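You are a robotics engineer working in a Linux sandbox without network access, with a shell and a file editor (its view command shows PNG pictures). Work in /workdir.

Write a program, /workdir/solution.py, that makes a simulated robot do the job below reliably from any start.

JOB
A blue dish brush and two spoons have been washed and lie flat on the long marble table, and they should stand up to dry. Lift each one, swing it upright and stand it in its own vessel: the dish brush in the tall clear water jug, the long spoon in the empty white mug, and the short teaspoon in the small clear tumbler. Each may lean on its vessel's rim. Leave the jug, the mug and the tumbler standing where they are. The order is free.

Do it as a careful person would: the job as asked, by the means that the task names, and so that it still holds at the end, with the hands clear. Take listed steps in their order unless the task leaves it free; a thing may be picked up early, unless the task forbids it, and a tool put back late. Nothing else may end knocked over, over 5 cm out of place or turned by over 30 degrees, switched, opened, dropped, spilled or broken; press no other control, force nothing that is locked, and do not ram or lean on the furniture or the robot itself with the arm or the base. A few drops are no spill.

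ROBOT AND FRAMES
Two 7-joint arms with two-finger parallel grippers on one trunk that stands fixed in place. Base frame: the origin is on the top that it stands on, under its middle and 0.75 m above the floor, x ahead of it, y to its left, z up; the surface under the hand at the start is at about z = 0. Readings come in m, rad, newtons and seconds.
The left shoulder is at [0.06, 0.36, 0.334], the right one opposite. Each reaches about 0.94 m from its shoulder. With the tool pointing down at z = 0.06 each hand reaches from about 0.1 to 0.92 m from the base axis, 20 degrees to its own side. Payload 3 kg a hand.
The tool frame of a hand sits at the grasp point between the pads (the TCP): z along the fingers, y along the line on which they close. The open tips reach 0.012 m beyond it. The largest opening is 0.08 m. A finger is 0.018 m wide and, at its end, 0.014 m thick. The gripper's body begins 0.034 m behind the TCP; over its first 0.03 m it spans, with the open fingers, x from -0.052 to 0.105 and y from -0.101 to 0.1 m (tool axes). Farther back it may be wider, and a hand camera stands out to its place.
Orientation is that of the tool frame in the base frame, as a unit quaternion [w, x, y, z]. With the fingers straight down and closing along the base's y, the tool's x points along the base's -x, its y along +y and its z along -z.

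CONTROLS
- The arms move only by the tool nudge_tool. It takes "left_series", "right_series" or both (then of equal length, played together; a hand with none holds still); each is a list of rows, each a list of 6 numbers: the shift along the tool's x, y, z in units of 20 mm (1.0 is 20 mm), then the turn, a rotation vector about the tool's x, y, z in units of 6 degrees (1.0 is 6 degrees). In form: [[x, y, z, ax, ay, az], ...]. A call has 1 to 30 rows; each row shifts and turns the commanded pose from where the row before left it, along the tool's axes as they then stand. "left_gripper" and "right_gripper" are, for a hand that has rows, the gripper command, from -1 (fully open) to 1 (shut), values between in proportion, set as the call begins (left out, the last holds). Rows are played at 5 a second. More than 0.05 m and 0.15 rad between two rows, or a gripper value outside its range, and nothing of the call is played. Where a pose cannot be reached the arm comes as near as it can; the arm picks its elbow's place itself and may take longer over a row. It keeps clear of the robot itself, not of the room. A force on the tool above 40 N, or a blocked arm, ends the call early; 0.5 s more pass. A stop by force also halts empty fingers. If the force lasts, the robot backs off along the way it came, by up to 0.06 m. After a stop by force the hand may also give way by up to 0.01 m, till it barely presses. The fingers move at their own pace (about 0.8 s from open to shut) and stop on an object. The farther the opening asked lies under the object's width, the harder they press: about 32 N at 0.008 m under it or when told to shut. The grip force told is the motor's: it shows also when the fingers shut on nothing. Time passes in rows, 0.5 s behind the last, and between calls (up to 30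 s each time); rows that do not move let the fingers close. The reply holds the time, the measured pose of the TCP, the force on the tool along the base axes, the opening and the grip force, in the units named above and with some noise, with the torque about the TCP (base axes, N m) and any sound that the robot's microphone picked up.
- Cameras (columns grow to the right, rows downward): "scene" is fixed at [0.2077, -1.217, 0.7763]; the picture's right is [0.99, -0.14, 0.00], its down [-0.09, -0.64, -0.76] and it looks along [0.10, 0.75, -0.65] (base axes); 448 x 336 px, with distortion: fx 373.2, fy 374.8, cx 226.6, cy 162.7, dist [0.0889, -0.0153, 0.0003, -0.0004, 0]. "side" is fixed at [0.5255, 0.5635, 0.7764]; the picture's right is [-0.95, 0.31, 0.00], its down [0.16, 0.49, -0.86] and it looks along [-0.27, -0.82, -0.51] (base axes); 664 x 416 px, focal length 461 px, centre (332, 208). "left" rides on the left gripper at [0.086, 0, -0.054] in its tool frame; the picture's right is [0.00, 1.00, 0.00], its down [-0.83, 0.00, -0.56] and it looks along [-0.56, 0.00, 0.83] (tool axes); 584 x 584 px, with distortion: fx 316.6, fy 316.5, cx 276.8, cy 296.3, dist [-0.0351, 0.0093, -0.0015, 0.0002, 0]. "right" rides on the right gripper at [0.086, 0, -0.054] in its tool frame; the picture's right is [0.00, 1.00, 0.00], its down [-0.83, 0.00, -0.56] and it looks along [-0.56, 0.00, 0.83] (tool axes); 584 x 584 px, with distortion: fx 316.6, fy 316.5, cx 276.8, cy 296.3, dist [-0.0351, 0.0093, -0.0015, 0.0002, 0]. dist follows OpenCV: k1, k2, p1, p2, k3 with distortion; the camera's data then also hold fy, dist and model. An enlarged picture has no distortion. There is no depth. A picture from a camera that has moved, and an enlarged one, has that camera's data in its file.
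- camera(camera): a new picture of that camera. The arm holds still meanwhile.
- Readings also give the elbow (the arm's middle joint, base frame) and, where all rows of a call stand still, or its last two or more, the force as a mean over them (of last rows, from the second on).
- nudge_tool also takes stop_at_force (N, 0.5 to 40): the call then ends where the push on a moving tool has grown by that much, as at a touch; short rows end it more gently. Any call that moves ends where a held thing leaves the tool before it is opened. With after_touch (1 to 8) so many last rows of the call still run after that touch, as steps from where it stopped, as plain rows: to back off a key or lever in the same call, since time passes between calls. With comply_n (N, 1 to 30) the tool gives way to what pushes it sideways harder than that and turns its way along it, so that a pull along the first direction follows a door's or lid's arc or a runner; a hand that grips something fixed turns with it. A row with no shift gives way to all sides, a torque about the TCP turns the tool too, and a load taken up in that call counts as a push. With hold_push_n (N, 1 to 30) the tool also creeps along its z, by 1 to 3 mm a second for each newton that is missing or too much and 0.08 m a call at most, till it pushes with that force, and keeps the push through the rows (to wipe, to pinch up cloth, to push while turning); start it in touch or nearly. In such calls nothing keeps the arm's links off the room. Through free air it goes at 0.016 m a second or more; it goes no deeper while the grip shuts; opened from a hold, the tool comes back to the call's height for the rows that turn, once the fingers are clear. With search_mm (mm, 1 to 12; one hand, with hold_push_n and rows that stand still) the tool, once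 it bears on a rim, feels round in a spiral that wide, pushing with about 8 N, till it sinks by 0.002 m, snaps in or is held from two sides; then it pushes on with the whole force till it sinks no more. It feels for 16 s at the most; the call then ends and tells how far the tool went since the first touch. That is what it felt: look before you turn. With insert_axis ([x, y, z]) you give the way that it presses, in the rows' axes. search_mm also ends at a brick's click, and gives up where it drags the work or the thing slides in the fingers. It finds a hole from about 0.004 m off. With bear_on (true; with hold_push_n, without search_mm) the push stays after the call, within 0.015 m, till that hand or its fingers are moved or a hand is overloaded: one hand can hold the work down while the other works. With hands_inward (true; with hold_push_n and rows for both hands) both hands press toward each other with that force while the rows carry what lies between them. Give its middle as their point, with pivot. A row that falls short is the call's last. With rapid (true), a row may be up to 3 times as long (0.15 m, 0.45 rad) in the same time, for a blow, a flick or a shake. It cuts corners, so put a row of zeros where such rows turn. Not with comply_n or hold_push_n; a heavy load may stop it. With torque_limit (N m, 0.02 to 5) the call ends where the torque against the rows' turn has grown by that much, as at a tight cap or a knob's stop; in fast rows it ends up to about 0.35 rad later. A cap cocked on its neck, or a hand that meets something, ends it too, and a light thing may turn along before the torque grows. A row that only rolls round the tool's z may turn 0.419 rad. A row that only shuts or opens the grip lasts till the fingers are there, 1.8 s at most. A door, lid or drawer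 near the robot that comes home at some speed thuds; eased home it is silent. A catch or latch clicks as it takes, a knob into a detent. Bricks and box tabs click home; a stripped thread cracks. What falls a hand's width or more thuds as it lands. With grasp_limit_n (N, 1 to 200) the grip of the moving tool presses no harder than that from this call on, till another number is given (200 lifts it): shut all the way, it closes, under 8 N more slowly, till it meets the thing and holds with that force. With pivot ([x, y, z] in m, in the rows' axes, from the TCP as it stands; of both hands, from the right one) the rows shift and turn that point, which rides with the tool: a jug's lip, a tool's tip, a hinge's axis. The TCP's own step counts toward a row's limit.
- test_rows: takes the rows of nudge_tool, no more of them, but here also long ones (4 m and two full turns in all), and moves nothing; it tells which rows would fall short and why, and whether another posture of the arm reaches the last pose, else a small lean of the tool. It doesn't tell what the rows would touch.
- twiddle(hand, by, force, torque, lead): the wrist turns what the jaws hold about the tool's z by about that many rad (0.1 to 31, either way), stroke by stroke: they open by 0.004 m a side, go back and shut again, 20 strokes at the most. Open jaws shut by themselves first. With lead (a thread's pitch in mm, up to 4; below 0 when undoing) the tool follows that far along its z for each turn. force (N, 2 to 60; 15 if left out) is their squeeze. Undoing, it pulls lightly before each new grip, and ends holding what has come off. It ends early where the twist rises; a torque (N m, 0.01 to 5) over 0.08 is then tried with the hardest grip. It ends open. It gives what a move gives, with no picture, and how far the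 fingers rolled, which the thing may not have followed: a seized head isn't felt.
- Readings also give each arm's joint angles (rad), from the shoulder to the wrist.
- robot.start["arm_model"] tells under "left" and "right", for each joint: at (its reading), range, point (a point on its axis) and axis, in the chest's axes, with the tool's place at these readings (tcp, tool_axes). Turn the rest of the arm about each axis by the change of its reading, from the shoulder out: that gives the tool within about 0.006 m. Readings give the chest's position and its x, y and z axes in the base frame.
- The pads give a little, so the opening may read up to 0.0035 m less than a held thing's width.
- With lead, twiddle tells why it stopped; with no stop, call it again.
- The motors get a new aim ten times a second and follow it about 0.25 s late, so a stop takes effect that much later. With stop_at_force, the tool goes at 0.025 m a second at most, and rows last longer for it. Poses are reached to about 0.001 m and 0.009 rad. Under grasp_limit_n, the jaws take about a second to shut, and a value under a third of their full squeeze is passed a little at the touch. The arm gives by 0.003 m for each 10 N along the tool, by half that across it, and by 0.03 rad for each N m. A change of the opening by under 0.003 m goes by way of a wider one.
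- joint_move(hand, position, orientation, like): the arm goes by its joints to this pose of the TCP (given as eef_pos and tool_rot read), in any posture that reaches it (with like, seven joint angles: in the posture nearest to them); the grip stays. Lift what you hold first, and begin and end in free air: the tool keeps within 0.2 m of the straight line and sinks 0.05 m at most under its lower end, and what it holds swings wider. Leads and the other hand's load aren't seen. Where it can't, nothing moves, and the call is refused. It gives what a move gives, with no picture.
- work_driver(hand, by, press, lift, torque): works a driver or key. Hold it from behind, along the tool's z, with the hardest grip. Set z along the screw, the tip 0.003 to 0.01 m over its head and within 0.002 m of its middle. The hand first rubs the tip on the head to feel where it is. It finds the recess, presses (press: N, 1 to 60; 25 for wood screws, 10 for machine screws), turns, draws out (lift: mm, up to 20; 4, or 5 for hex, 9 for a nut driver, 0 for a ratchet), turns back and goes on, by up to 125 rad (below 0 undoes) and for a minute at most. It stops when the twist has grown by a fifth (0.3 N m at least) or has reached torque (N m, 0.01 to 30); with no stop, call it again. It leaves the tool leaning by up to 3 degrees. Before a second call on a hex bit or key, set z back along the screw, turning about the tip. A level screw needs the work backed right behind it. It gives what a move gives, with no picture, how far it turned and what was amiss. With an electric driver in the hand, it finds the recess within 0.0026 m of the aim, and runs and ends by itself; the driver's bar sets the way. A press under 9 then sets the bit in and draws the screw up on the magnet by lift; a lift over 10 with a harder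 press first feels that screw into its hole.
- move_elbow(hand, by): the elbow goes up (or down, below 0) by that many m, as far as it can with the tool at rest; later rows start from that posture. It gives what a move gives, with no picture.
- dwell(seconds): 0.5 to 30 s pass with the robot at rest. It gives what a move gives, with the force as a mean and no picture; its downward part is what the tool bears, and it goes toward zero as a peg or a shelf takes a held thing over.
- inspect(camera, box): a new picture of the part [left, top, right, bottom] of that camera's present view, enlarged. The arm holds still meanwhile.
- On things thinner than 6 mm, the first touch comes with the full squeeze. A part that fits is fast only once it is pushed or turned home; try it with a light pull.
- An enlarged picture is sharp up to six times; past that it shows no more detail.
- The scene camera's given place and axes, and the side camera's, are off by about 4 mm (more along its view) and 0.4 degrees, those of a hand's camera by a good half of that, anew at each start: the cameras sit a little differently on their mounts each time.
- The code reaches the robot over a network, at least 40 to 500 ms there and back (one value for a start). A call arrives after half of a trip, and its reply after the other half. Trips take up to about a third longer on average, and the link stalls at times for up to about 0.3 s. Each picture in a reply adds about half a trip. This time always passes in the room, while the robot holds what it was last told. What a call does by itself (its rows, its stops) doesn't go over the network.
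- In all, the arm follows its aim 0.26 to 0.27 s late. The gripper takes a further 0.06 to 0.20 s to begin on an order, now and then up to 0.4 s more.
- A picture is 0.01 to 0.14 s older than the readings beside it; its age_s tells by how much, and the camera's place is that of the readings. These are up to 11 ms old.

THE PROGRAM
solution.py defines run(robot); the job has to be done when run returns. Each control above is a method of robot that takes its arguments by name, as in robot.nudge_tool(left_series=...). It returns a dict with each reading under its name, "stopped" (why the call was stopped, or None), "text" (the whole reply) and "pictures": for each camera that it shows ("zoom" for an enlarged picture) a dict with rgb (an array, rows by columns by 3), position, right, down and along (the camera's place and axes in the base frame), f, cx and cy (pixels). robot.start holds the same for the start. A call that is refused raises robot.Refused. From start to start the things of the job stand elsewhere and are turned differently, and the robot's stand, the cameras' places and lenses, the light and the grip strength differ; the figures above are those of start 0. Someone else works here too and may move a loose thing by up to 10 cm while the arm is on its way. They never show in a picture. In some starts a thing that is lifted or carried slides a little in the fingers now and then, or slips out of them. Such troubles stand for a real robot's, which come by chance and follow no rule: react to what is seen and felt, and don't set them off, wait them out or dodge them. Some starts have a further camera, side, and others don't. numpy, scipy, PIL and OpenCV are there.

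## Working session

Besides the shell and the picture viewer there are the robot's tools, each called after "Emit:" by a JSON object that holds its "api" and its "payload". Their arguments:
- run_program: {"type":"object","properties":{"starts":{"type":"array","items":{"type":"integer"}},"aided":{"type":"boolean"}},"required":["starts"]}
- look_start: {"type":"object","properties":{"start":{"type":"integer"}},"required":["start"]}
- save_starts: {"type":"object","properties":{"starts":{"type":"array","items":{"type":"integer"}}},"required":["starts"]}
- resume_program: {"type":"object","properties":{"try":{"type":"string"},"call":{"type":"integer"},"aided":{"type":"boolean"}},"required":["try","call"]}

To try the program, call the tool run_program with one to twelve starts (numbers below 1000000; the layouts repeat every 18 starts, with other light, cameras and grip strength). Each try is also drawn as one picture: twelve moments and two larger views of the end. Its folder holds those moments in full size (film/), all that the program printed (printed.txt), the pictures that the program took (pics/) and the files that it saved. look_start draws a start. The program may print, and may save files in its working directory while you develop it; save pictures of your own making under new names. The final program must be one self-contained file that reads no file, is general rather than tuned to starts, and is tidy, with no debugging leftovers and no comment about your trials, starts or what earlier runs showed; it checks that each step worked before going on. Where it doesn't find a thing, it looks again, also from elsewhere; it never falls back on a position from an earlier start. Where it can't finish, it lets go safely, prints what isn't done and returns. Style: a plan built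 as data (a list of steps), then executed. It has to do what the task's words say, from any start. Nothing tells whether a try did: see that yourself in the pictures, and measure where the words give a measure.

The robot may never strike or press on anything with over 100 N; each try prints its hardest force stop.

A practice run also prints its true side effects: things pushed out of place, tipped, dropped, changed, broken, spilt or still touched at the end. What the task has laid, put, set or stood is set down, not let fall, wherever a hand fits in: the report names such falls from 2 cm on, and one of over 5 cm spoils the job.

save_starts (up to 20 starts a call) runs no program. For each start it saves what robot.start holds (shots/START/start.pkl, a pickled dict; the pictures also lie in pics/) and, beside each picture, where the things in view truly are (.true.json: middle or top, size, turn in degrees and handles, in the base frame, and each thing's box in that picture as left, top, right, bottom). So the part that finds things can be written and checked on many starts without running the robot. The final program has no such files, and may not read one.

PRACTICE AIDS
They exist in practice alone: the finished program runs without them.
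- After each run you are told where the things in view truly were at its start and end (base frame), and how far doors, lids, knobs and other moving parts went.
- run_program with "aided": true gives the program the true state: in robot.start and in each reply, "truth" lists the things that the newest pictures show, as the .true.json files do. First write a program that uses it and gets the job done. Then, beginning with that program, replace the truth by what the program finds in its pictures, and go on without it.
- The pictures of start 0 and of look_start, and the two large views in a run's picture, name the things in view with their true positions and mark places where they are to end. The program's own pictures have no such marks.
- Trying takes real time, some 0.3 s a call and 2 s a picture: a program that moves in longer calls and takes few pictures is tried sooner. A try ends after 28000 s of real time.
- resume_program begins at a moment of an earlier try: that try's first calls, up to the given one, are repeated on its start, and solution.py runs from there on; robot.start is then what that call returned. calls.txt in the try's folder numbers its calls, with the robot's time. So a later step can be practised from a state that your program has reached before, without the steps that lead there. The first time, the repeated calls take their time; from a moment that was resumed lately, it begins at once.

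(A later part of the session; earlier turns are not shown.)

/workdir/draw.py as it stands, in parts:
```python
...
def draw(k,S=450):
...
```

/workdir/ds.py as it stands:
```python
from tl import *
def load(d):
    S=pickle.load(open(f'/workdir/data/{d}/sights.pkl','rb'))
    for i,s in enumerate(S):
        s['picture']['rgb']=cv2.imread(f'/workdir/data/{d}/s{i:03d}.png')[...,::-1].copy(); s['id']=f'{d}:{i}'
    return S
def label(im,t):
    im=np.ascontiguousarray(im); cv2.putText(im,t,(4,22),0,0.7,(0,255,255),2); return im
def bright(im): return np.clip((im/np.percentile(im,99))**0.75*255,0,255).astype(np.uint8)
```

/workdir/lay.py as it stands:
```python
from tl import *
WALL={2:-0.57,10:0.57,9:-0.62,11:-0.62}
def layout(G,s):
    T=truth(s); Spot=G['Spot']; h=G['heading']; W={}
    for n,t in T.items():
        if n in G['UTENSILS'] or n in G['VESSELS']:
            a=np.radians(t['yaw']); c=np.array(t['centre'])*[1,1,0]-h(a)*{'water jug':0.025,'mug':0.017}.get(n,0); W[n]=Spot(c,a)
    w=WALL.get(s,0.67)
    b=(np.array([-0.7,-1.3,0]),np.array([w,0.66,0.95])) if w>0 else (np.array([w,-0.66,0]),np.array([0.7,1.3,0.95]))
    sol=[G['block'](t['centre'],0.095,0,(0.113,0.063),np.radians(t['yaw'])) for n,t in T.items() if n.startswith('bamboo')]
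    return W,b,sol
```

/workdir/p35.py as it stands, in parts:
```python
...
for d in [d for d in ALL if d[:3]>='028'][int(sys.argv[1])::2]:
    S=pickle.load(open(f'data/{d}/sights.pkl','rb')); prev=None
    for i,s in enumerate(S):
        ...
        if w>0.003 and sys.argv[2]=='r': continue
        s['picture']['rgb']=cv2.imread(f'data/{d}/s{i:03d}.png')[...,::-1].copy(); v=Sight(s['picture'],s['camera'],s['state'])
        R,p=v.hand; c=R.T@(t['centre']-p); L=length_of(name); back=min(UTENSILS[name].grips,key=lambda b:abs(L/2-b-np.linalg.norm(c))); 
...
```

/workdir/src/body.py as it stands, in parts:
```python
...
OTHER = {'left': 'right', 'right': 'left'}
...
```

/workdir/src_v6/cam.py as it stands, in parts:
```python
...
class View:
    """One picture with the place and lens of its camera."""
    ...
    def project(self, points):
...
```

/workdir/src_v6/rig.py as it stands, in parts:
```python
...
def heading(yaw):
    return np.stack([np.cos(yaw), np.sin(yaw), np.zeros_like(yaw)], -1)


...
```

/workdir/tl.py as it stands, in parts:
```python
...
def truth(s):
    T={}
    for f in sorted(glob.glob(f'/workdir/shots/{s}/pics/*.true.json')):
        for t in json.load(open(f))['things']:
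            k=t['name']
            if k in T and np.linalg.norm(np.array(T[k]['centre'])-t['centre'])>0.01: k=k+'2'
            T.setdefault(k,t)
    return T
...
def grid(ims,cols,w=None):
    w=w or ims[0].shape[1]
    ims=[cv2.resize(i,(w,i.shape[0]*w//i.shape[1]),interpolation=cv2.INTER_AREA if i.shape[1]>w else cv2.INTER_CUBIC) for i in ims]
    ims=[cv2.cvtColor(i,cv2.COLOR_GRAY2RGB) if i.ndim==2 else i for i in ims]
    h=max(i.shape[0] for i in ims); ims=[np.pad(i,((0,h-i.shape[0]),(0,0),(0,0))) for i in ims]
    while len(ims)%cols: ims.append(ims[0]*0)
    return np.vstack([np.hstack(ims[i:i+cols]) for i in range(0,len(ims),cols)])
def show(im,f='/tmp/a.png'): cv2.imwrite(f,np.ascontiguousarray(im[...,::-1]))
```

```bash
cd /workdir; python3 - <<'E'
from tl import *
import json
for s in (1,2,6,9):
    T=truth(s)
    print(s)
    for t in (T.values() if isinstance(T,dict) else T):
        if t['name'] in('teaspoon','spoon','dish brush','mug','tumbler','water jug'): print('  ',t['name'],t['centre'],t.get('yaw'),t.get('size'))
E
ls shots shots/1 shots/1/pics; ls runs | tr '\n' ' '
```

```text
1
   dish brush [0.141, -0.559, 0.02] -116.0 [0.25, 0.05, 0.039]
   water jug [0.588, -0.756, 0.105] -164.0 [0.175, 0.119, 0.21]
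   spoon [0.085, -0.131, 0.009] 163.0 [0.189, 0.039, 0.018]
   mug [0.611, -0.503, 0.048] -41.0 [0.116, 0.078, 0.095]
   teaspoon [0.054, -0.277, 0.007] -176.0 [0.14, 0.029, 0.014]
   tumbler [0.431, -0.384, 0.046] 12.0 [0.08, 0.078, 0.092]
2
   dish brush [-0.19, 0.306, 0.02] 94.0 [0.25, 0.05, 0.039]
   water jug [-0.296, 0.542, 0.105] 179.0 [0.175, 0.119, 0.21]
   spoon [-0.021, 0.158, 0.009] 48.0 [0.189, 0.039, 0.018]
   mug [-0.342, 0.391, 0.048] 8.0 [0.116, 0.078, 0.095]
   teaspoon [-0.066, 0.366, 0.007] 129.0 [0.14, 0.029, 0.014]
   tumbler [-0.467, 0.185, 0.046] -173.0 [0.08, 0.078, 0.092]
6
   dish brush [0.227, -0.58, 0.02] -11.0 [0.25, 0.05, 0.039]
   water jug [0.55, -0.779, 0.105] -155.0 [0.175, 0.119, 0.21]
   spoon [0.231, -0.183, 0.009] 142.0 [0.189, 0.039, 0.018]
   mug [0.603, -0.595, 0.048] 48.0 [0.116, 0.078, 0.095]
   teaspoon [-0.065, -0.462, 0.007] 81.0 [0.14, 0.029, 0.014]
   tumbler [0.413, -0.441, 0.046] -122.0 [0.08, 0.078, 0.092]
9
   dish brush [-0.132, 0.705, 0.02] 21.0 [0.25, 0.05, 0.039]
   water jug [-0.535, 0.703, 0.105] -15.0 [0.175, 0.119, 0.21]
   spoon [-0.005, 0.185, 0.009] 33.0 [0.189, 0.039, 0.018]
   mug [-0.586, 0.548, 0.048] 94.0 [0.116, 0.078, 0.095]
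   teaspoon [-0.044, 0.425, 0.007] 77.0 [0.14, 0.029, 0.014]
   tumbler [-0.28, 0.503, 0.046] 178.0 [0.08, 0.078, 0.092]
shots:
0
1
10
11
12
13
14
15
16
17
2
3
4
5
6
7
8
9

shots/1:
pics
start.pkl

shots/1/pics:
000_left.json
000_left.png
000_left.true.json
000_right.json
000_right.png
000_right.true.json
000_scene.json
000_scene.png
000_scene.true.json
000_side.json
000_side.png
000_side.true.json
002_start1 003_start1 004_start1 005_start1 006_start1 007_start1 008_start1 009_start12 010_start0 011_start16 012_start0 013_start16 014_start34 014_start52 015_start34 016_start34 016_start36 017_start18 017_start19 017_start21 017_start27 018_start19 019_start19 020_start34 021_start34 022_start21 023_start18 023_start21 023_start22 023_start23 024_start19 024_start24 024_start25 024_start27 025_start0 025_start1 025_start12 025_start16 026_start19 026_start20 026_start26 026_start28 026_start29 026_start31 026_start32 026_start33 027_start19 027_start26 027_start28 027_start31 027_start32 028_start26 028_start30 028_start31 028_start35 028_start39 028_start40 028_start42 028_start45 028_start46 028_start51 028_start54 028_start70 029_start108 029_start111 029_start112 029_start113 029_start114 029_start115 029_start116 029_start117 029_start118 029_start119 029_start120 029_start121 030_start108 030_start111 030_start115 030_start117 030_start118 030_start119 030_start120 030_start121 031_start122 031_start123 031_start124 031_start125 031_start130 031_start131 031_start132 031_start134 
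```

```bash
cd /workdir; export OMP_NUM_THREADS=1; python3 - <<'E'
import sys; sys.argv=['x']
exec(open('draw.py').read().split("if __name__")[0])
show(grid([draw(k,S=560) for k in (1,2,6,9)],2))
E
ls data | tr '\n' ' '; ls runs/025_start1; head -c 1500 runs/025_start1/notes.txt
```

```text
023_18 023_21 023_22 023_23 024_19 024_24 024_25 024_27 026_19 026_20 026_26 026_28 026_29 026_31 026_32 026_33 028_26 028_30 028_31 028_35 028_39 028_40 028_42 028_45 028_46 028_51 028_54 028_70 029_112 029_113 029_114 029_116 030_108 030_111 030_115 030_117 030_118 030_119 030_120 030_121 031_122 031_123 031_124 031_125 031_130 031_131 031_132 031_134 calls.txt
film
film.png
pics
printed.txt
probes.pkl
solution.pyhead: cannot open 'runs/025_start1/notes.txt' for reading: No such file or directory
```

View /tmp/a.png

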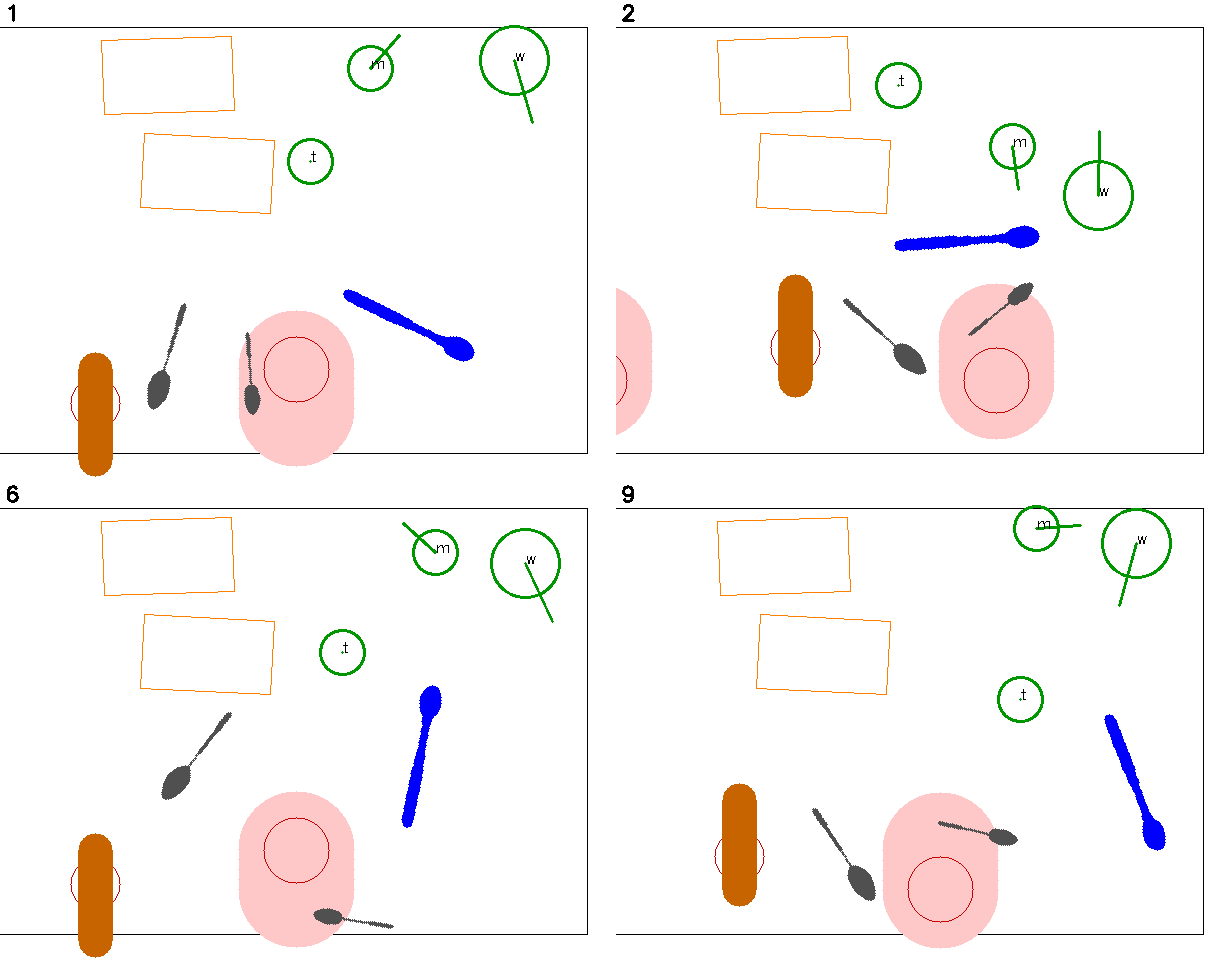

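```bash
cd /workdir; for d in 026_start19 026_start20 027_start19 024_start19; do echo "== $d"; f=runs/$d/notes.txt; [ -f $f ] || f=runs/$d/printed.txt; cut -c1-170 $f | grep -iE "rake|drag|SETBACK|touch|done|STOP" | head -14; done; echo; sed -n 1,60p src/exp12.py | cut -c1-260; echo ----; cat src/exp13.py | cut -c1-260
```

```text
== 026_start19
[25 63s] SETBACK there is no room to lift the teaspoon
[73 203s] STOP joint_move stopped (right hand): the held thing left the tool; the commanded pose is now the measured one
[73 203s] SETBACK the spoon slipped out of the fingers
[80 226s] drag right spoon 2.8052 [ 0.324 -0.461  0.033] [ 0.722 -0.192 -0.665] [-0.046 -0.111  0.   ]
[89 249s] touch -0.0022
[119 347s] SETBACK the spoon is not where it was
[165 476s] -- rake dish brush
[165 477s] rake right teaspoon 8.5478 [ 0.164 -0.223  0.161] [ 0.696  0.    -0.718] [0.   0.14 0.  ]
[180 535s] SETBACK the right hand did not get through: stopped in row 10 (right hand): the force on the tool changed by as much as was asked; the commanded pose now lies 
[209 617s] SETBACK the dish brush slipped out of the fingers
[220 645s] SETBACK there is no room to lift the teaspoon
[238 705s] SETBACK the spoon is not where it was
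[258 749s] STOP nudge_tool stopped in row 4 (right hand): the force on the tool passed its limit at 40 N (the readings are from after the stop); the commanded pose is now
[261 757s] STOP nudge_tool stopped in row 8 (right hand): the held thing left the tool; the commanded pose is now the measured one
== 026_start20
[32 78s] SETBACK there is no room to lift the teaspoon
[94 287s] SETBACK there is no room to lift the teaspoon
[95 307s] SETBACK the dish brush is better left till there is more room
[96 325s] SETBACK there is no room to lift the teaspoon
[132 415s] SETBACK the left arm does not keep to its way
[145 430s] SETBACK the left arm does not keep to its way
[158 446s] SETBACK the left arm does not keep to its way
[171 463s] SETBACK the left arm does not keep to its way
[171 463s] -- rake dish brush
[171 464s] SETBACK there is no room for the hand over the water jug
[184 482s] SETBACK the left arm does not keep to its way
[197 500s] SETBACK the left arm does not keep to its way
[210 518s] SETBACK the left arm does not keep to its way
[210 518s] -- rake dish brush
== 027_start19
[153 1189s] STOP nudge_tool stopped in row 15 (right hand): the held thing left the tool; the commanded pose is now the measured one
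[153 1189s] SETBACK the dish brush slipped out of the fingers
== 024_start19
[25 72s] drag right teaspoon 6.6272 [ 0.12  -0.224  0.032] [ 0.782  0.272 -0.561] [0.   0.08 0.  ]
[35 102s] SETBACK the right hand cannot follow its way
[53 151s] STOP nudge_tool stopped in row 12 (right hand): the held thing left the tool; the commanded pose is now the measured one
[53 151s] SETBACK the spoon slipped out of the fingers
[118 365s] drag left teaspoon 6.428 [ 0.172 -0.271  0.02 ] [ 0.651 -0.018 -0.759] [0.031 0.074 0.   ]
[131 386s] SETBACK the left hand cannot follow its way
[177 519s] drag left teaspoon 2.8594 [ 0.096 -0.223  0.022] [ 0.797  0.069 -0.6  ] [0.   0.08 0.  ]
[187 543s] SETBACK the left hand cannot follow its way
[188 550s] drag left teaspoon 3.5434 [ 0.11  -0.222  0.027] [ 0.8    0.172 -0.575] [0.   0.08 0.  ]
[197 567s] touch -0.0011
[224 640s] SETBACK the left arm does not keep to its way
[252 758s] SETBACK the left hand did not get through: it fell short
[254 763s] SETBACK the left hand did not get through: it fell short
[265 786s] SETBACK the left hand cannot follow its way

import pickle, time
def run(robot):
    rig = Rig(robot); T = {t['name']: t for t in robot.start['truth']}
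    seed = int(abs(robot.start['left_eef_pos'][0]) * 1e4); rng = np.random.default_rng(seed)
    sights = [Sight(p, c, rig.state) for c, p in rig.state['pictures'].items()]
    sc = Scene(rig); sc.table = find_table(sights)
    sc.clutter = [block(sc.table.place([0.24, 0]), 0.24, 0, Table.HALF - [0.24, 0])]
    sc.choose_parks(); D = []; t0 = time.time()
    def check(s):
        if s: raise Setback(s)
    for arm in sc.arms:
        sc.arm = OTHER[arm]
        try: rig.travel(sc.space(sc.arm), sc.parks[sc.arm], check)
        except Setback as e: print('park', e); continue
        sc.arm = arm
        for count in range(11):
            w = rng.choice([0.004, 0.034, 0.08]); rig.grip(arm, w); S = sc.space(arm)
            foot = np.array([0.03, rng.choice([-0.36, 0.36]) if arm != sc.arms[0] else -0.36 * MIRROR[arm][1], 0])
            rot = Rotation.random(4000, rng).as_matrix(); rot = rot[rot[:, 2, 2] < -0.45]
            pos = foot + heading(rng.uniform(0, 6.3) + rng.normal(0, 0.4, len(rot))) * rng.uniform(0.15, 0.3, (len(rot), 1)) + np.outer(rng.uniform(0.06, 0.12, len(rot)), UP)
            g = S.hand_gap(rot, pos, TRAVEL); k = (g > 0) & (g < 0.02); rot, pos = rot[k][:200], pos[k][:200]
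            if not len(rot): continue
            q = postures(arm, rot, pos, ROLLS).reshape(-1, 7); q = q[slack(q) > 0.4]
            q = q[np.argsort(np.linalg.norm(q - S.q, axis=1))[:400]]
            q = q[S.gap(q, TRAVEL) > 0] if len(q) else q
            if not len(q): continue
            try: rig.travel(S, q[0], check)
            except Setback as e: print(e); continue
            R0, p0 = rig.aim[arm]
            for _ in range(36):
                R1 = R0 @ Rotation.from_rotvec(rng.normal(0, 0.35, 3)).as_matrix()
                p1 = p0 + rng.normal(0, 0.02, 3); p1[2] = rng.uniform(0.015, 0.12)
                away = unit((p1 - foot) * [1, 1, 0]); p1 = p1 + 0.02 * away
                d = unit(-away + rng.normal(0, 0.25, 3) * [1, 1, 0.3])
                poses = [(R1, p1)] + [(R1, p1 + d * 0.006 * i) for i in range(1, 27)]
                try: text = robot.test_rows(**{arm + '_series': rig.rows(arm, poses)})['text']
                except robot.Refused as e: continue
                D.append(dict(arm=arm, q=rig.q(arm), other=rig.q(OTHER[arm]), w=rig.width(arm), R=R1, p=p1, d=d, text=text))
            pickle.dump(D, open('probes.pkl', 'wb'))
            if time.time() - t0 > 800: return
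    print(len(D))
----
class Exp(Job):
    def look(self): return None
    def search(self, name):
        self.scene.spots[name] = self.eyes.find(name); self.doubted.discard(name)
    def survey(self):
        scene = self.scene
        sights = [Sight(p, c, self.rig.state) for c, p in self.rig.state['pictures'].items()]
        scene.table = Table(TABLES[START])
        scene.clutter = [block(scene.table.place([0.18, 0]), 0.24, 0, Table.HALF - [0.18, 0])]
        scene.choose_parks(); self.use(scene.arms[0])
        scene.clutter = [block(scene.table.place([0.12, -0.02]), 0.095, 0, (0.116, 0.066), np.radians(-93)), block(scene.table.place([0.295, 0.05]), 0.095, 0, (0.116, 0.066), np.radians(-88)), block(scene.table.place([0.16, 0.5]), 0.27, 0, (0.22, 0.22))]
        for name in [*UTENSILS, *VESSELS]: scene.spots[name] = self.eyes.find(name)
    def trial(self, name, pinch, share):
        self.make_room(name, HOMES[name])
        tilt = LOG['truth'][name]['tilt']
        self.take(name, self.pick)
        grasp, (*start, _, top) = self.pick.grasp, self.retreat
        rise = share * (length_of(name) - grasp.back) * np.cos(grasp.tilt)
        self.seat = hanging(name, grasp)
        note('TRY', name, pinch, share, 'lying tilt', tilt, grasp)
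        self.move([*start, shifted(top, (rise - lift_height(name)) * UP)], 0.01, grasp_limit_n=pinch)
        self.measure_seat(None)
        self.rig.grip(self.arm, 0); self.check(); self.back_off(); self.measure_seat(None)
        note('HELD', name, pinch, share, self.rig.width(self.arm), np.degrees(self.seat.pitch))
        self.put_down()
def run(robot):
    global START, TABLES
    job = Exp(spy(robot))
    sights = [Sight(p, c, job.rig.state) for c, p in job.rig.state['pictures'].items()]
    START, TABLES = 0, {0: find_table(sights).centre}
    job.survey()
    todo = [(n, p, s) for _ in range(2) for n, ps in (('spoon', ((9, .9), (13, .9), (200, .9), (5, .65), (9, .9))), ('dish brush', ((9, .9), (13, .9), (200, .9))), ('teaspoon', ((8.1, .9), (200, .9), (3, .65)))) for p, s in ps]
    for name, pinch, share in todo:
        if time.time() - LOG['t0'] > 1100: break
        try: job.trial(name, pinch, share)
        except Setback as e:
            note('SETBACK', e)
            try: job.recover(None)
            except Setback as e: note('SETBACK2', e)
```

```bash
cd /workdir; cat src/expp.py | cut -c1-260; echo; head -c 1200 runs/025_start1/printed.txt; sed -n 110,130p src_v6/plan.py; sed -n 158,168p src_v6/job.py; sed -n 500,525p src_v6/job.py
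```

```text
import re,sys
rng=np.random.default_rng(0)
class Sp:
    def __init__(s,arm,other,width=0.0):
        s.arm=arm; s.b=np.vstack([BALLS,finger_balls(width)]); s.o=ball_places('left' if arm=='right' else 'right',other,BALLS)[0]
    def parts(s,q):
        P=ball_places(s.arm,q,s.b); r=s.b[:,4]; L=s.b[:,0]; m=L>=2
        trunk=np.min([(rod_distance(P[:,m],a,b)-r[m]-c).min(1) for a,b,c in TRUNK],0)
        oth=(cross_distance(P[:,L>=1],s.o)-r[L>=1,None]-BALLS[:,4]).min((1,2))
        own=(cross_distance(P[:,L<=1],P[:,L>=5])-r[L<=1,None]-r[L>=5]).min((1,2))
        own2=(cross_distance(P[:,(L>=2)&(L<=4)],P[:,L>=7])-r[(L>=2)&(L<=4),None]-r[L>=7]).min((1,2))
        room=np.minimum(0.62-(P[...,0]+r),0.64-(P[...,1]+r)); room=np.minimum(room,np.maximum(P[...,2]-r-0.13,0.33-P[...,0]-r)); room=np.minimum(np.minimum(room,P[...,2]-r-0.03),0.95-P[...,2])
        return trunk,oth,own,own2,room.min(1)
    def gap(s,q):
        t,o,w,w2,room=s.parts(q); return np.min([t-0.04,o-0.05,w-0.03,w2-0.01,room],0)
    def free(s,a,b):
        return s.gap(np.linspace(a,b,int(np.abs(a-b).max()/0.04)+2)).min()>0
    def route(s,a,b):
        if s.free(a,b): return [a,b]
        trees=[([a],[-1]),([b],[-1])]
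        for i in range(1500):
            t=rng.uniform(LOW+0.1,HIGH-0.1); ok=[]
            for nodes,par in (trees[i%2],trees[1-i%2]):
                k=int(np.argmin(np.linalg.norm(np.array(nodes)-t,axis=1))); d=t-nodes[k]
                if not ok: t=nodes[k]+d*min(1,1.0/np.abs(d).max())
                line=np.linspace(nodes[k],t,int(np.abs(t-nodes[k]).max()/0.04)+2); bad=np.flatnonzero(s.gap(line)<0)
                if len(bad) and bad[0]<5: break
                t=line[bad[0]-2] if len(bad) else t; nodes.append(t); par.append(k); ok.append(len(bad)==0)
            if len(ok)==2 and ok[1]:
                H=[]
                for nodes,par in trees:
                    k=len(nodes)-1; h=[]
                    while k>=0: h.append(nodes[k]); k=par[k]
                    H.append(h)
                path=H[0][::-1]+H[1][1:]; out=[path[0]]; i=0
                while i<len(path)-1:
                    j=next(j for j in range(len(path)-1,i,-1) if j==i+1 or s.free(path[i],path[j])); out.append(path[j]); i=j
                return out
def go(robot,sp,q0,q1):
    path=sp.route(q0,q1)
    if path is None: print('no route'); return None
    r=None
    for a,b in zip(path,path[1:]):
        n=int(np.abs(a-b).max()/0.45)+1
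        for q in np.linspace(a,b,n+1)[1:]:
            R,p=tool_pose(sp.arm,q)
            try: r=robot.joint_move(hand=sp.arm,position=p.tolist(),orientation=quat(R),like=q.tolist()); LOG.append(('jm',sp.arm,q,np.array(r[sp.arm+'_joint angles']),r['stopped']))
            except robot.Refused as e: LOG.append(('jmref',sp.arm,q,str(e))); print('refused',q,np.array(sp.parts(q)).T,e); return r
            if r['stopped']: print(r['stopped']); return r
    return r
LOG=[]

612

def drag_path(pose, move):
    """In from above the far end, down on the utensil, along the table and up again."""
    return [shifted(pose, by) for by in (move + HOVER * UP, 0.3 * move + 0.02 * UP, 0.006 * UP, 0, move / 2, move, move + HOVER * UP)]


def rake_path(hold, spot, move, turn, slope, roll):
    """Lowers the head of the held brush behind the middle of a utensil that lies at this spot, and draws it along."""
    rot = turned(UP, np.arctan2(-move[1], -move[0]) + turn) @ turned([0, 1, 0], slope) @ turned([1, 0, 0], roll)
    head, wide, thick = section(RAKE, 0.9 * length_of(RAKE))
    place = spot.centre + 0.005 * heading(spot.yaw) - 0.042 * unit(move) + (wide * np.linalg.norm(rot[2, :2]) + thick * abs(rot[2, 2])) * UP
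    pose, far = compose((rot, place - rot @ head), hold), move + 0.02 * unit(move)
    return [shifted(pose, by) for by in (far / 2 + HOVER * UP, HOVER * UP, 0, far / 2, far, 0.9 * far + HOVER * UP)]


def stack(paths):
    return (np.array([[pose[k] for pose in path] for path in paths]) for k in (0, 1))


def room_along(space, paths, margin):
    """For each path of tool poses, the least gap round the hand."""
        return min(options, key=lambda option: option[0].cost, default=None)

    def raking(self, name, seat):
        """A way for the working arm to draw a utensil into the open with the head of the brush that it holds, or None."""
        spot, hold = self.spots[name], seat_hold(RAKE, seat)
        pulls = [(move, cost + 4 * (unit(move) @ heading(spot.yaw)) ** 2) for move, cost in self.pulls(name) if abs(unit(move) @ heading(spot.yaw)) < 0.7]
        rakes = [(rake_path(hold, spot, move, *np.radians([turn, slope, roll])), cost + abs(turn) / 25 + (65 - slope) / 15 + abs(roll) / 60)
                 for (move, cost), turn, slope, roll in product(pulls[:8], (0, -25, 25, -50, 50), (65, 55, 45), (0, -40, 40, -90, 90, 180))]
        return next(iter(clear_ways(self.space(self.arm, [name, RAKE], load=load_of(RAKE, seat)), rakes, 2 * CLOSE)), None)

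    def seen_from(self, q, cells, reach):
        self.back_off()
        self.look(at_load=True)

    def rake(self, *_):
        """With the head of the held brush, draws out whatever lies where no finger gets at it."""
        for name in sorted(self.stuck - {RAKE}):
            for _ in range(4):
                way = self.scene.raking(name, self.seat)
                if not way:
                    break
                note('rake', self.arm, name, way.cost, way.poses[2][1], way.poses[2][0][2], way.poses[-2][1] - way.poses[2][1])
                self.follow_up(way)
                self.recheck(name, self.look(), 0.015)
                self.doubted.add(name)
                self.retreat = None
                self.move(way.poses[1:], 0.007, stop_at_force=6)
                self.retreat = []
                self.search(name)
                if self.scene.clearance(name, np.zeros((1, 3)), np.zeros(1))[1][0] > 0.03:
                    break
            self.stuck.discard(name)

    def path(self, vessel):
        return placing_path(seat_hold(self.held, self.seat), VESSELS[vessel], self.stance, self.scene.spots[vessel].centre)

    def bring(self, name, vessel):
```

```bash
cd /workdir; cat rl.py; python3 rl.py 026_start19 174 186 teaspoon "dish brush" 2>&1 | cut -c1-330; ls runs/026_start19 | head; ls data/026_19 | wc -l
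```

```text
import json,sys,numpy as np
np.set_printoptions(precision=3,suppress=True,linewidth=220)
d,a,b=sys.argv[1],int(sys.argv[2]),int(sys.argv[3]); names=sys.argv[4:]
for l in open(f'runs/{d}/log.jsonl'):
    e=json.loads(l)
    if not a<=e['n']<=b: continue
    if 'refused' in e: print(e['n'],e['call'],'REFUSED',e['refused']); continue
    r=e['reply']; kw=e['kw']
    arm=kw.get('hand') or kw.get('camera') or ('left' if 'left_series' in kw else 'right')
    s=f"{e['n']} {e['call'][:6]} {arm[0]} "
    if arm+'_series' in kw: s+=f"rows {len(kw[arm+'_series'])} g {kw.get(arm+'_gripper')} f {kw.get('stop_at_force')} "
    if arm+'_eef_pos' in r: s+=f"t {r['time']} p {np.array(r[arm+'_eef_pos'])} w {r[arm+'_grip_width']} ff {r[arm+'_finger_force']} F {r[arm+'_force']} q {np.round(r[arm+'_joint angles'],2).tolist() if '-q' in names else ''}"
    if r.get('stopped'): s+=' STOP '+r['stopped'][:70]
    for k in r:
        if 'sound' in k or 'heard' in k: s+=f' {k}={r[k]}'
    print(s)
    for t in r.get('truth',[]):
        if t['name'] in names: print('      ',t['name'],t['centre'],'yaw',t['yaw'],'tilt',t['tilt'],{k:v for k,v in t.items() if k not in('name','centre','yaw','tilt','handles','box','size')} or '')
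174 joint_ r t 351.7 p [ 0.315 -0.296  0.229] w 0.0238 ff 23.7 F [-0.4, 0.5, 0.0] q 
       dish brush [0.245, -0.302, 0.155] yaw -167.0 tilt 63 {'foot_top_z': [0.036, 0.274]}
       teaspoon [0.054, -0.277, 0.007] yaw -176.0 tilt 0 {'foot_top_z': [0.0, 0.014]}
175 joint_ r t 353.6 p [ 0.279 -0.233  0.224] w 0.0238 ff 24.2 F [0.2, 0.2, -1.4] q 
       dish brush [0.211, -0.253, 0.15] yaw -158.0 tilt 58 {'foot_top_z': [0.033, 0.268]}
       teaspoon [0.054, -0.277, 0.007] yaw -176.0 tilt 0 {'foot_top_z': [0.0, 0.014]}
176 joint_ r t 355.5 p [ 0.227 -0.184  0.218] w 0.0238 ff 24.3 F [0.1, 0.3, -0.8] q 
       dish brush [0.164, -0.219, 0.146] yaw -149.0 tilt 54 {'foot_top_z': [0.031, 0.261]}
       teaspoon [0.054, -0.277, 0.007] yaw -176.0 tilt 0 {'foot_top_z': [0.0, 0.014]}
177 joint_ r t 357.2 p [ 0.164 -0.152  0.212] w 0.0238 ff 24.0 F [1.1, 0.1, -1.1] q 
       dish brush [0.109, -0.199, 0.14] yaw -141.0 tilt 53 {'foot_top_z': [0.028, 0.252]}
       teaspoon [0.054, -0.277, 0.007] yaw -176.0 tilt 0 {'foot_top_z': [0.0, 0.014]}
178 test_r r rows 22 g None f None 
       dish brush [0.109, -0.199, 0.14] yaw -141.0 tilt 53 {'foot_top_z': [0.027, 0.252]}
       teaspoon [0.054, -0.277, 0.007] yaw -176.0 tilt 0 {'foot_top_z': [0.0, 0.014]}
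179 camera r 
       dish brush [0.109, -0.199, 0.14] yaw -141.0 tilt 53 {'foot_top_z': [0.027, 0.252]}
       teaspoon [0.054, -0.277, 0.007] yaw -176.0 tilt 0 {'foot_top_z': [0.0, 0.014]}
180 nudge_ r rows 30 g None f 6 t 362.0 p [ 0.164 -0.21   0.213] w 0.0244 ff 25.0 F [0.4, 0.3, 3.1] q  STOP stopped in row 10 (right hand): the force on the tool changed by as mu
       dish brush [0.13, -0.235, 0.123] yaw -151.0 tilt 74 {'foot_top_z': [-0.004, 0.25]}
       teaspoon [0.054, -0.277, 0.007] yaw -176.0 tilt 0 {'foot_top_z': [0.0, 0.014]}
181 nudge_ r rows 3 g -0.1499999999999999 f None t 364.5 p [ 0.164 -0.21   0.214] w 0.0465 ff 0.0 F [-0.8, -0.1, 0.2] q 
       dish brush [0.144, -0.228, 0.119] yaw -151.0 tilt 67 {'foot_top_z': [-0.005, 0.244]}
       teaspoon [0.054, -0.277, 0.007] yaw -176.0 tilt 0 {'foot_top_z': [0.0, 0.014]}
182 nudge_ r rows 4 g None f None t 366.2 p [ 0.164 -0.21   0.261] w 0.0465 ff 0.1 F [-0.1, -0.2, 0.2] q 
       dish brush [0.229, -0.192, 0.02] yaw -159.0 tilt 0 {'foot_top_z': [0.0, 0.039]}
       teaspoon [0.054, -0.277, 0.007] yaw -176.0 tilt 0 {'foot_top_z': [0.0, 0.014]}
183 joint_ r t 368.4 p [ 0.297 -0.3    0.294] w 0.0465 ff 0.1 F [0.2, -0.7, 0.1] q 
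       dish brush [0.229, -0.192, 0.02] yaw -159.0 tilt 0 {'foot_top_z': [0.0, 0.039]}
       teaspoon [0.054, -0.277, 0.007] yaw -176.0 tilt 0 {'foot_top_z': [0.0, 0.014]}
184 joint_ r t 370.3 p [ 0.343 -0.495  0.312] w 0.0465 ff 0.1 F [-1.1, -0.1, 1.1] q 
       dish brush [0.229, -0.192, 0.02] yaw -159.0 tilt 0 {'foot_top_z': [0.0, 0.039]}
       teaspoon [0.054, -0.277, 0.007] yaw -176.0 tilt 0 {'foot_top_z': [0.0, 0.014]}
185 joint_ r t 372.1 p [ 0.231 -0.707  0.318] w 0.0465 ff 0.1 F [0.1, 0.0, -0.3] q 
       dish brush [0.229, -0.192, 0.02] yaw -159.0 tilt 0 {'foot_top_z': [0.0, 0.039]}
       teaspoon [0.054, -0.277, 0.007] yaw -176.0 tilt 0 {'foot_top_z': [0.0, 0.014]}
186 camera r 
       dish brush [0.229, -0.192, 0.02] yaw -159.0 tilt 0 {'foot_top_z': [0.0, 0.039]}
       teaspoon [0.054, -0.277, 0.007] yaw -176.0 tilt 0 {'foot_top_z': [0.0, 0.014]}
calls.txt
film
film.png
log.jsonl
notes.txt
pics
printed.txt
s000.png
s001.png
s002.png
132
```

```bash
cd /workdir; export OMP_NUM_THREADS=1; cat p0.py; cat > q1.py <<'E'
from p0 import *
ims=[]
for d,c in (('026_19',None),('024_19',None),('026_20',None)):
    S=pickle.load(open(f'data/{d}/sights.pkl','rb')); L=[]
    for i,s in enumerate(S):
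        t=s['truth'].get('teaspoon')
        if not t: continue
        s['picture']['rgb']=np.zeros((584,584,3),np.uint8); v=View(s['picture'])
        a=np.radians(t['yaw']); p=np.array(t['centre'])+heading(a)*(0.055 if d=='026_20' else -0.055)
        px=v.project(p); dist=np.linalg.norm(p-v.eye)
        if s['camera'] in OTHER and (px>30).all() and (px<520).all() and v.eye[2]>0.1: L.append((dist,i,px,t))
    L.sort(key=lambda x:x[0]); print(d,[(round(x[0],2),x[1]) for x in L[:12]])
    for dist,i,px,t in L[:40:5][:5 if d=='026_20' else 4]:
        im=cv2.imread(f'data/{d}/s{i:03d}.png')[...,::-1]; r=int(0.09*316/dist)
        im=np.pad(im,((200,200),(200,200),(0,0)))[int(px[1])+200-r:int(px[1])+200+r,int(px[0])+200-r:int(px[0])+200+r]
        im=cv2.resize(im,(300,300),interpolation=cv2.INTER_CUBIC); cv2.putText(im,'%s %d %.2f'%(d,i,dist),(3,14),0,.45,(255,0,0)); ims.append(im)
show(grid(ims,4))
E
python3 q1.py
```

```text
import sys,time
from ds import *
globals().update(src('kin','cam','body','rig','things','plan','room','sight','shapes','eyes'))
def sights_of(S,why='survey'): return [Sight(s['picture'],s['camera'],s['state']) for s in S if why in s['why'] and 'look' in s['why']]
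ALL=sorted(os.listdir('/workdir/data'))
def tspot(t):
    a=np.radians(t['yaw']); return Spot(np.array(t['centre'])*[1,1,0]-heading(a)*{'water jug':0.025,'mug':0.017}.get(t['name'],0),a)
def crop(v,pts,pad=12,size=320,lines=(),gain=True):
    p=v.project(pts); c=(p.min(0)+p.max(0))/2; h=np.ptp(p,axis=0).max()/2+pad; k=size/(2*h)
    M=np.array([[k,0,size/2-k*c[0]],[0,k,size/2-k*c[1]]])
    im=cv2.warpAffine(bright(v.rgb) if gain else v.rgb,M,(size,size),flags=cv2.INTER_CUBIC)
    for col,l in lines:
        for q in v.project(np.reshape(l,(-1,3)))@M[:,:2].T+M[:,2]: cv2.circle(im,tuple(np.round(q*16).astype(int).tolist()),14,col,-1,cv2.LINE_AA,4)
    return im
rng=np.random.default_rng(0)
def poses(x): return turned(UP,x[:,2]),np.c_[x[:,:2],0*x[:,0]]
def fit1(v,name,sp,spread=(0.003,0.003,0.03)):
    x=climb(lambda x:agreement(v,name,*poses(x))[0],np.r_[sp.centre[:2],sp.yaw],np.array(spread),rng,6,100)[0]
    return x,[a[0] for a in agreement(v,name,*poses(x[None]))]
def corners(v,name,rot,pos): return edges_at(v,name,rot,pos)[0][0]
def spose(s):
    st=s['state']; a=s['camera']; return Rotation.from_quat(np.roll(st[a+'_tool_rot'],-1)).as_matrix(),np.array(st[a+'_eef_pos'])
def true_seat(name,t,pose,old):
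    from scipy.optimize import least_squares
    R,p=pose; c=R.T@(t['centre']-p); h=R.T@(t['handles'][0]-p)
    cx,cz,hu,hz={'spoon':(-0.0014,0.009,-0.026,0.008),'teaspoon':(-0.001,0.007,-0.019,0.007),'dish brush':(0,0.02,-0.065,0.013)}[name]
    def miss(x):
        H=seated(name,Seat(x[0],x[1],0,0,old.pivot+[x[2],0,0])); return np.r_[H[1]+H[0]@[cx,0,cz]-c,H[1]+H[0]@[hu+cx,0,hz]-h,0.3*x[2]]
    x=least_squares(miss,[old.back,old.pitch,0]).x
    return Seat(x[0],x[1],0.,0.,old.pivot+[x[2],0,0])
026_19 [(np.float64(0.16), 88), (np.float64(0.18), 85), (np.float64(0.18), 15), (np.float64(0.2), 87), (np.float64(0.21), 14), (np.float64(0.22), 116), (np.float64(0.24), 12), (np.float64(0.25), 39), (np.float64(0.25), 65), (np.float64(0.26), 119), (np.float64(0.27), 118), (np.float64(0.27), 95)]
024_19 [(np.float64(0.11), 37), (np.float64(0.16), 36), (np.float64(0.2), 26), (np.float64(0.2), 11), (np.float64(0.23), 35), (np.float64(0.29), 25), (np.float64(0.29), 28), (np.float64(0.29), 10), (np.float64(0.42), 33), (np.float64(0.42), 38), (np.float64(0.43), 39), (np.float64(0.47), 13)]
026_20 [(np.float64(0.19), 20), (np.float64(0.48), 9), (np.float64(0.49), 7), (np.float64(0.54), 5), (np.float64(0.55), 4)]
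```

View /tmp/a.png

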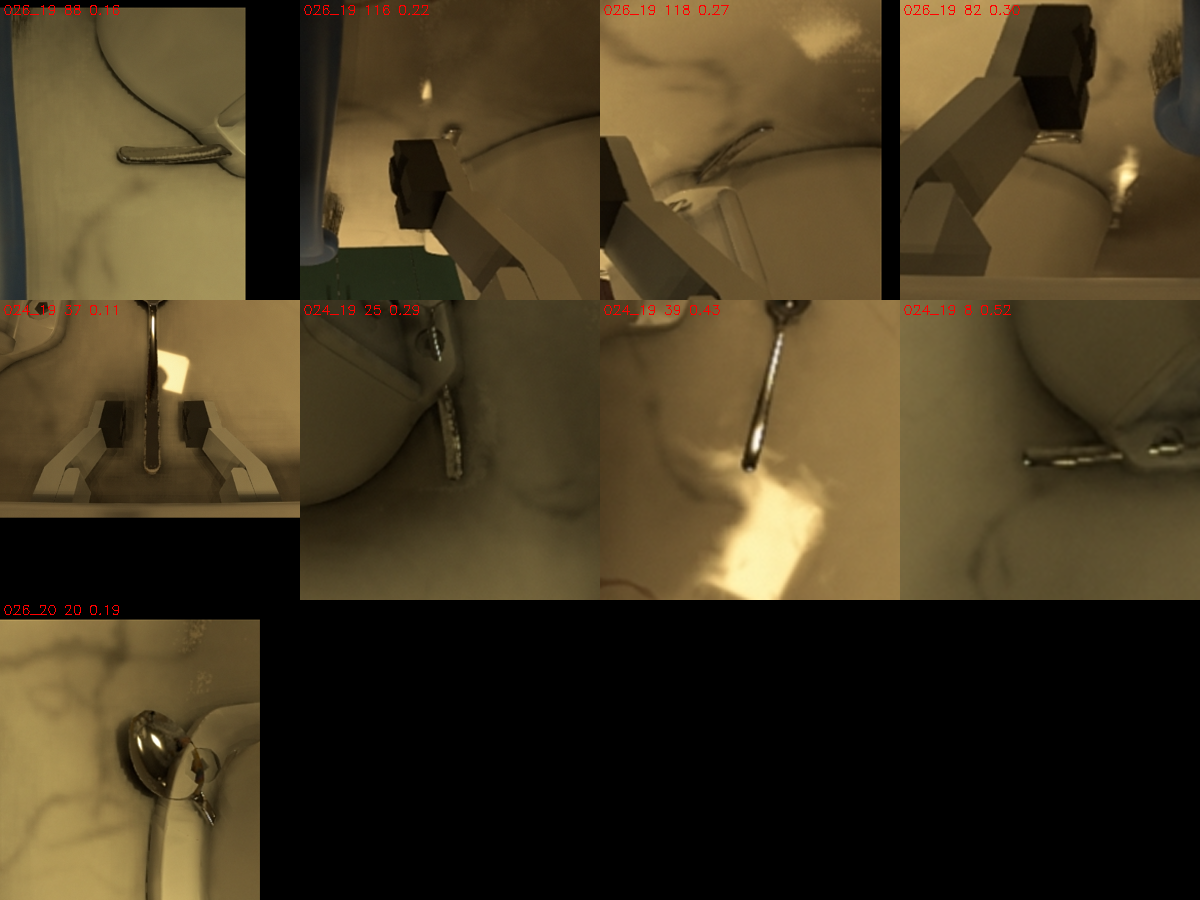

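```bash
cd /workdir; ls runs/024_start19 | grep -v png; python3 rl.py 024_start19 24 36 teaspoon 2>&1 | cut -c1-200 | awk '!(/teaspoon/ && $0==p){print} /teaspoon/{p=$0}' | tail -8;  python3 rl.py 024_start19 118 204 teaspoon 2>&1 | cut -c1-200 | awk '!(/teaspoon/ && $0==p){print} /teaspoon/{p=$0}' | grep -v joint_ | tail -42; grep -h TEST runs/024_start19/notes.txt runs/024_start19/printed.txt 2>/dev/null | cut -c1-300
```

```text
calls.txt
film
log.jsonl
notes.txt
pics
printed.txt
sights.pkl
solution.py
29 joint_ r t 58.9 p [ 0.338 -0.612  0.155] w 0.0798 ff 0.0 F [-0.3, 0.2, -0.3] q 
30 joint_ r t 61.0 p [ 0.431 -0.487  0.132] w 0.0798 ff 0.1 F [0.9, -0.6, -0.1] q 
31 joint_ r t 62.9 p [ 0.499 -0.343  0.182] w 0.0798 ff 0.1 F [-0.2, -0.4, 0.0] q 
32 joint_ r t 65.2 p [ 0.458 -0.264  0.189] w 0.0798 ff 0.1 F [0.4, 0.8, 0.1] q 
33 joint_ r t 67.0 p [ 0.223 -0.131  0.137] w 0.0798 ff 0.0 F [-0.4, -0.4, 0.2] q 
34 joint_ r t 68.9 p [ 0.12  -0.144  0.082] w 0.0798 ff 0.1 F [-0.1, 0.6, 0.5] q 
35 test_r r rows 11 g None f None 
36 nudge_ r rows 3 g -0.9949999999999999 f None t 70.8 p [ 0.12  -0.144  0.082] w 0.0798 ff 0.1 F [0.5, 0.3, 0.2] q 
145 test_r r rows 8 g None f None 
146 camera r 
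147 nudge_ r rows 6 g None f None t 277.9 p [ 0.18  -0.153  0.065] w 0.0355 ff 0.1 F [-0.4, 0.1, -0.2] q 
148 camera r 
149 nudge_ r rows 9 g None f 4 t 281.7 p [ 0.182 -0.153  0.035] w 0.0355 ff 0.0 F [-0.7, -0.7, -0.2] q 
150 nudge_ r rows 4 g None f 3 t 283.5 p [ 0.182 -0.154  0.019] w 0.0355 ff 0.2 F [0.3, 0.1, -0.4] q 
151 nudge_ r rows 5 g None f 3 t 285.3 p [ 0.183 -0.154  0.015] w 0.0355 ff 0.0 F [0.5, 0.8, 0.4] q  STOP stopped in row 4 (right hand): the force on the tool changed by as muc
152 camera r 
153 nudge_ r rows 3 g 1.0 f None t 288.0 p [ 0.183 -0.154  0.015] w 0.0105 ff 25.3 F [0.1, 0.9, 0.3] q 
154 nudge_ r rows 12 g None f None t 291.4 p [ 0.182 -0.152  0.123] w 0.0111 ff 6.3 F [-0.4, -0.9, 0.9] q 
155 nudge_ r rows 3 g 1.0 f None t 292.9 p [ 0.182 -0.152  0.123] w 0.0106 ff 24.7 F [0.6, 0.3, 0.5] q 
156 nudge_ r rows 4 g None f None t 294.6 p [ 0.181 -0.152  0.167] w 0.0106 ff 25.3 F [-0.3, 0.7, -0.6] q 
157 camera r 
164 camera r 
165 test_r r rows 11 g None f None 
166 nudge_ r rows 1 g None f None t 310.6 p [ 0.597 -0.491  0.288] w 0.0106 ff 24.7 F [0.9, -0.9, -0.4] q 
167 nudge_ r rows 14 g None f 3 t 314.5 p [ 0.597 -0.492  0.22 ] w 0.0106 ff 24.7 F [-0.2, -0.6, -0.1] q 
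168 nudge_ r rows 1 g None f 3 t 315.6 p [ 0.597 -0.492  0.22 ] w 0.0106 ff 25.2 F [0.4, 0.2, -0.9] q 
169 camera r 
170 nudge_ r rows 8 g None f 3 t 318.9 p [ 0.596 -0.491  0.184] w 0.0106 ff 24.6 F [-0.1, -0.2, 0.8] q 
171 nudge_ r rows 17 g None f 3 t 322.2 p [ 0.597 -0.492  0.17 ] w 0.0106 ff 25.0 F [-0.1, 0.3, 0.4] q  STOP stopped in row 12 (right hand): the force on the tool changed by as mu
172 nudge_ r rows 9 g None f 3 t 323.6 p [ 0.597 -0.492  0.17 ] w 0.0106 ff 25.6 F [-0.3, 0.6, 0.2] q  STOP stopped in row 3 (right hand): the force on the tool changed by as muc
173 nudge_ r rows 1 g None f None t 324.8 p [ 0.597 -0.492  0.171] w 0.0106 ff 25.2 F [0.0, -0.1, -0.8] q 
174 nudge_ r rows 8 g None f 3 t 326.2 p [ 0.594 -0.49   0.17 ] w 0.0106 ff 24.4 F [0.0, 0.4, -0.3] q  STOP stopped in row 3 (right hand): the force on the tool changed by as muc
175 nudge_ r rows 3 g 0.10000000000000009 f None t 328.1 p [ 0.594 -0.49   0.17 ] w 0.0366 ff 0.0 F [1.2, 1.0, -0.3] q 
176 nudge_ r rows 7 g None f None t 330.5 p [ 0.544 -0.481  0.244] w 0.0366 ff 0.1 F [-0.3, 0.3, -1.1] q 
177 camera r 
182 nudge_ l rows 3 g -1.0 f None t 347.8 p [0.398 0.36  0.515] w 0.0799 ff 0.1 F [0.0, 0.2, 0.2] q 
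187 test_r l rows 11 g None f None 
188 nudge_ l rows 3 g -0.9974999999999998 f None t 357.8 p [ 0.096 -0.141  0.072] w 0.0799 ff 0.0 F [0.9, 0.7, 0.2] q 
189 nudge_ l rows 3 g -1.0 f None t 365.7 p [ 0.096 -0.141  0.072] w 0.0799 ff 0.0 F [0.1, 0.5, -0.4] q 
193 test_r l rows 10 g None f None 
194 camera l 
195 nudge_ l rows 10 g None f None t 375.2 p [ 0.11  -0.221  0.034] w 0.0799 ff 0.0 F [-0.7, 0.3, 0.3] q 
196 nudge_ l rows 1 g None f 3 t 377.1 p [ 0.111 -0.222  0.032] w 0.0799 ff 0.0 F [-0.1, 0.1, 0.5] q 
197 nudge_ l rows 13 g None f 3 t 379.2 p [ 0.111 -0.223  0.026] w 0.0799 ff 0.0 F [-0.2, 0.2, 2.3] q  STOP stopped in row 6 (left hand): the force on the tool changed by as much
198 nudge_ l rows 18 g None f 15 t 383.8 p [ 0.109 -0.141  0.026] w 0.0799 ff 0.1 F [0.3, 0.1, 0.8] q 
       teaspoon [0.054, -0.211, 0.007] yaw -165.0 tilt 5 {'foot_top_z': [-0.001, 0.015]}
199 nudge_ l rows 4 g None f None t 385.5 p [ 0.109 -0.142  0.077] w 0.0799 ff 0.1 F [0.5, 0.5, 0.6] q 
       teaspoon [0.054, -0.21, 0.007] yaw -165.0 tilt 5 {'foot_top_z': [-0.001, 0.015]}
202 camera l 
204 camera l 
[35 102s] TEST right hand would fall short: row 4 (row 4: the arm would meet the robot's body; short by 0.025 m and 0.0 rad; another posture of the arm reaches the last pose)
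[131 386s] TEST left hand would fall short: row 4 (row 4: the arm would meet the robot's body; short by 0.005 m and 0.0 rad; another posture of the arm reaches the last pose)
[187 543s] TEST left hand would fall short: row 4 (row 4: the arm would meet the robot's body; short by 0.008 m and 0.0 rad; another posture of the arm reaches the last pose)
[265 786s] TEST left hand would fall short: row 2, 3, 4, 5, 6 (row 2: the arm would meet the robot's body; short by 0.015 m and 0.0 rad; no clear posture reaches the last pose from here; it does with the tool turned 
[273 804s] TEST left hand would fall short: row 5 (row 5: the arm would meet the robot's body; short by 0.008 m and 0.0 rad; no clear posture reaches the last pose from here; it does with the tool turned by [-0.192, 
```

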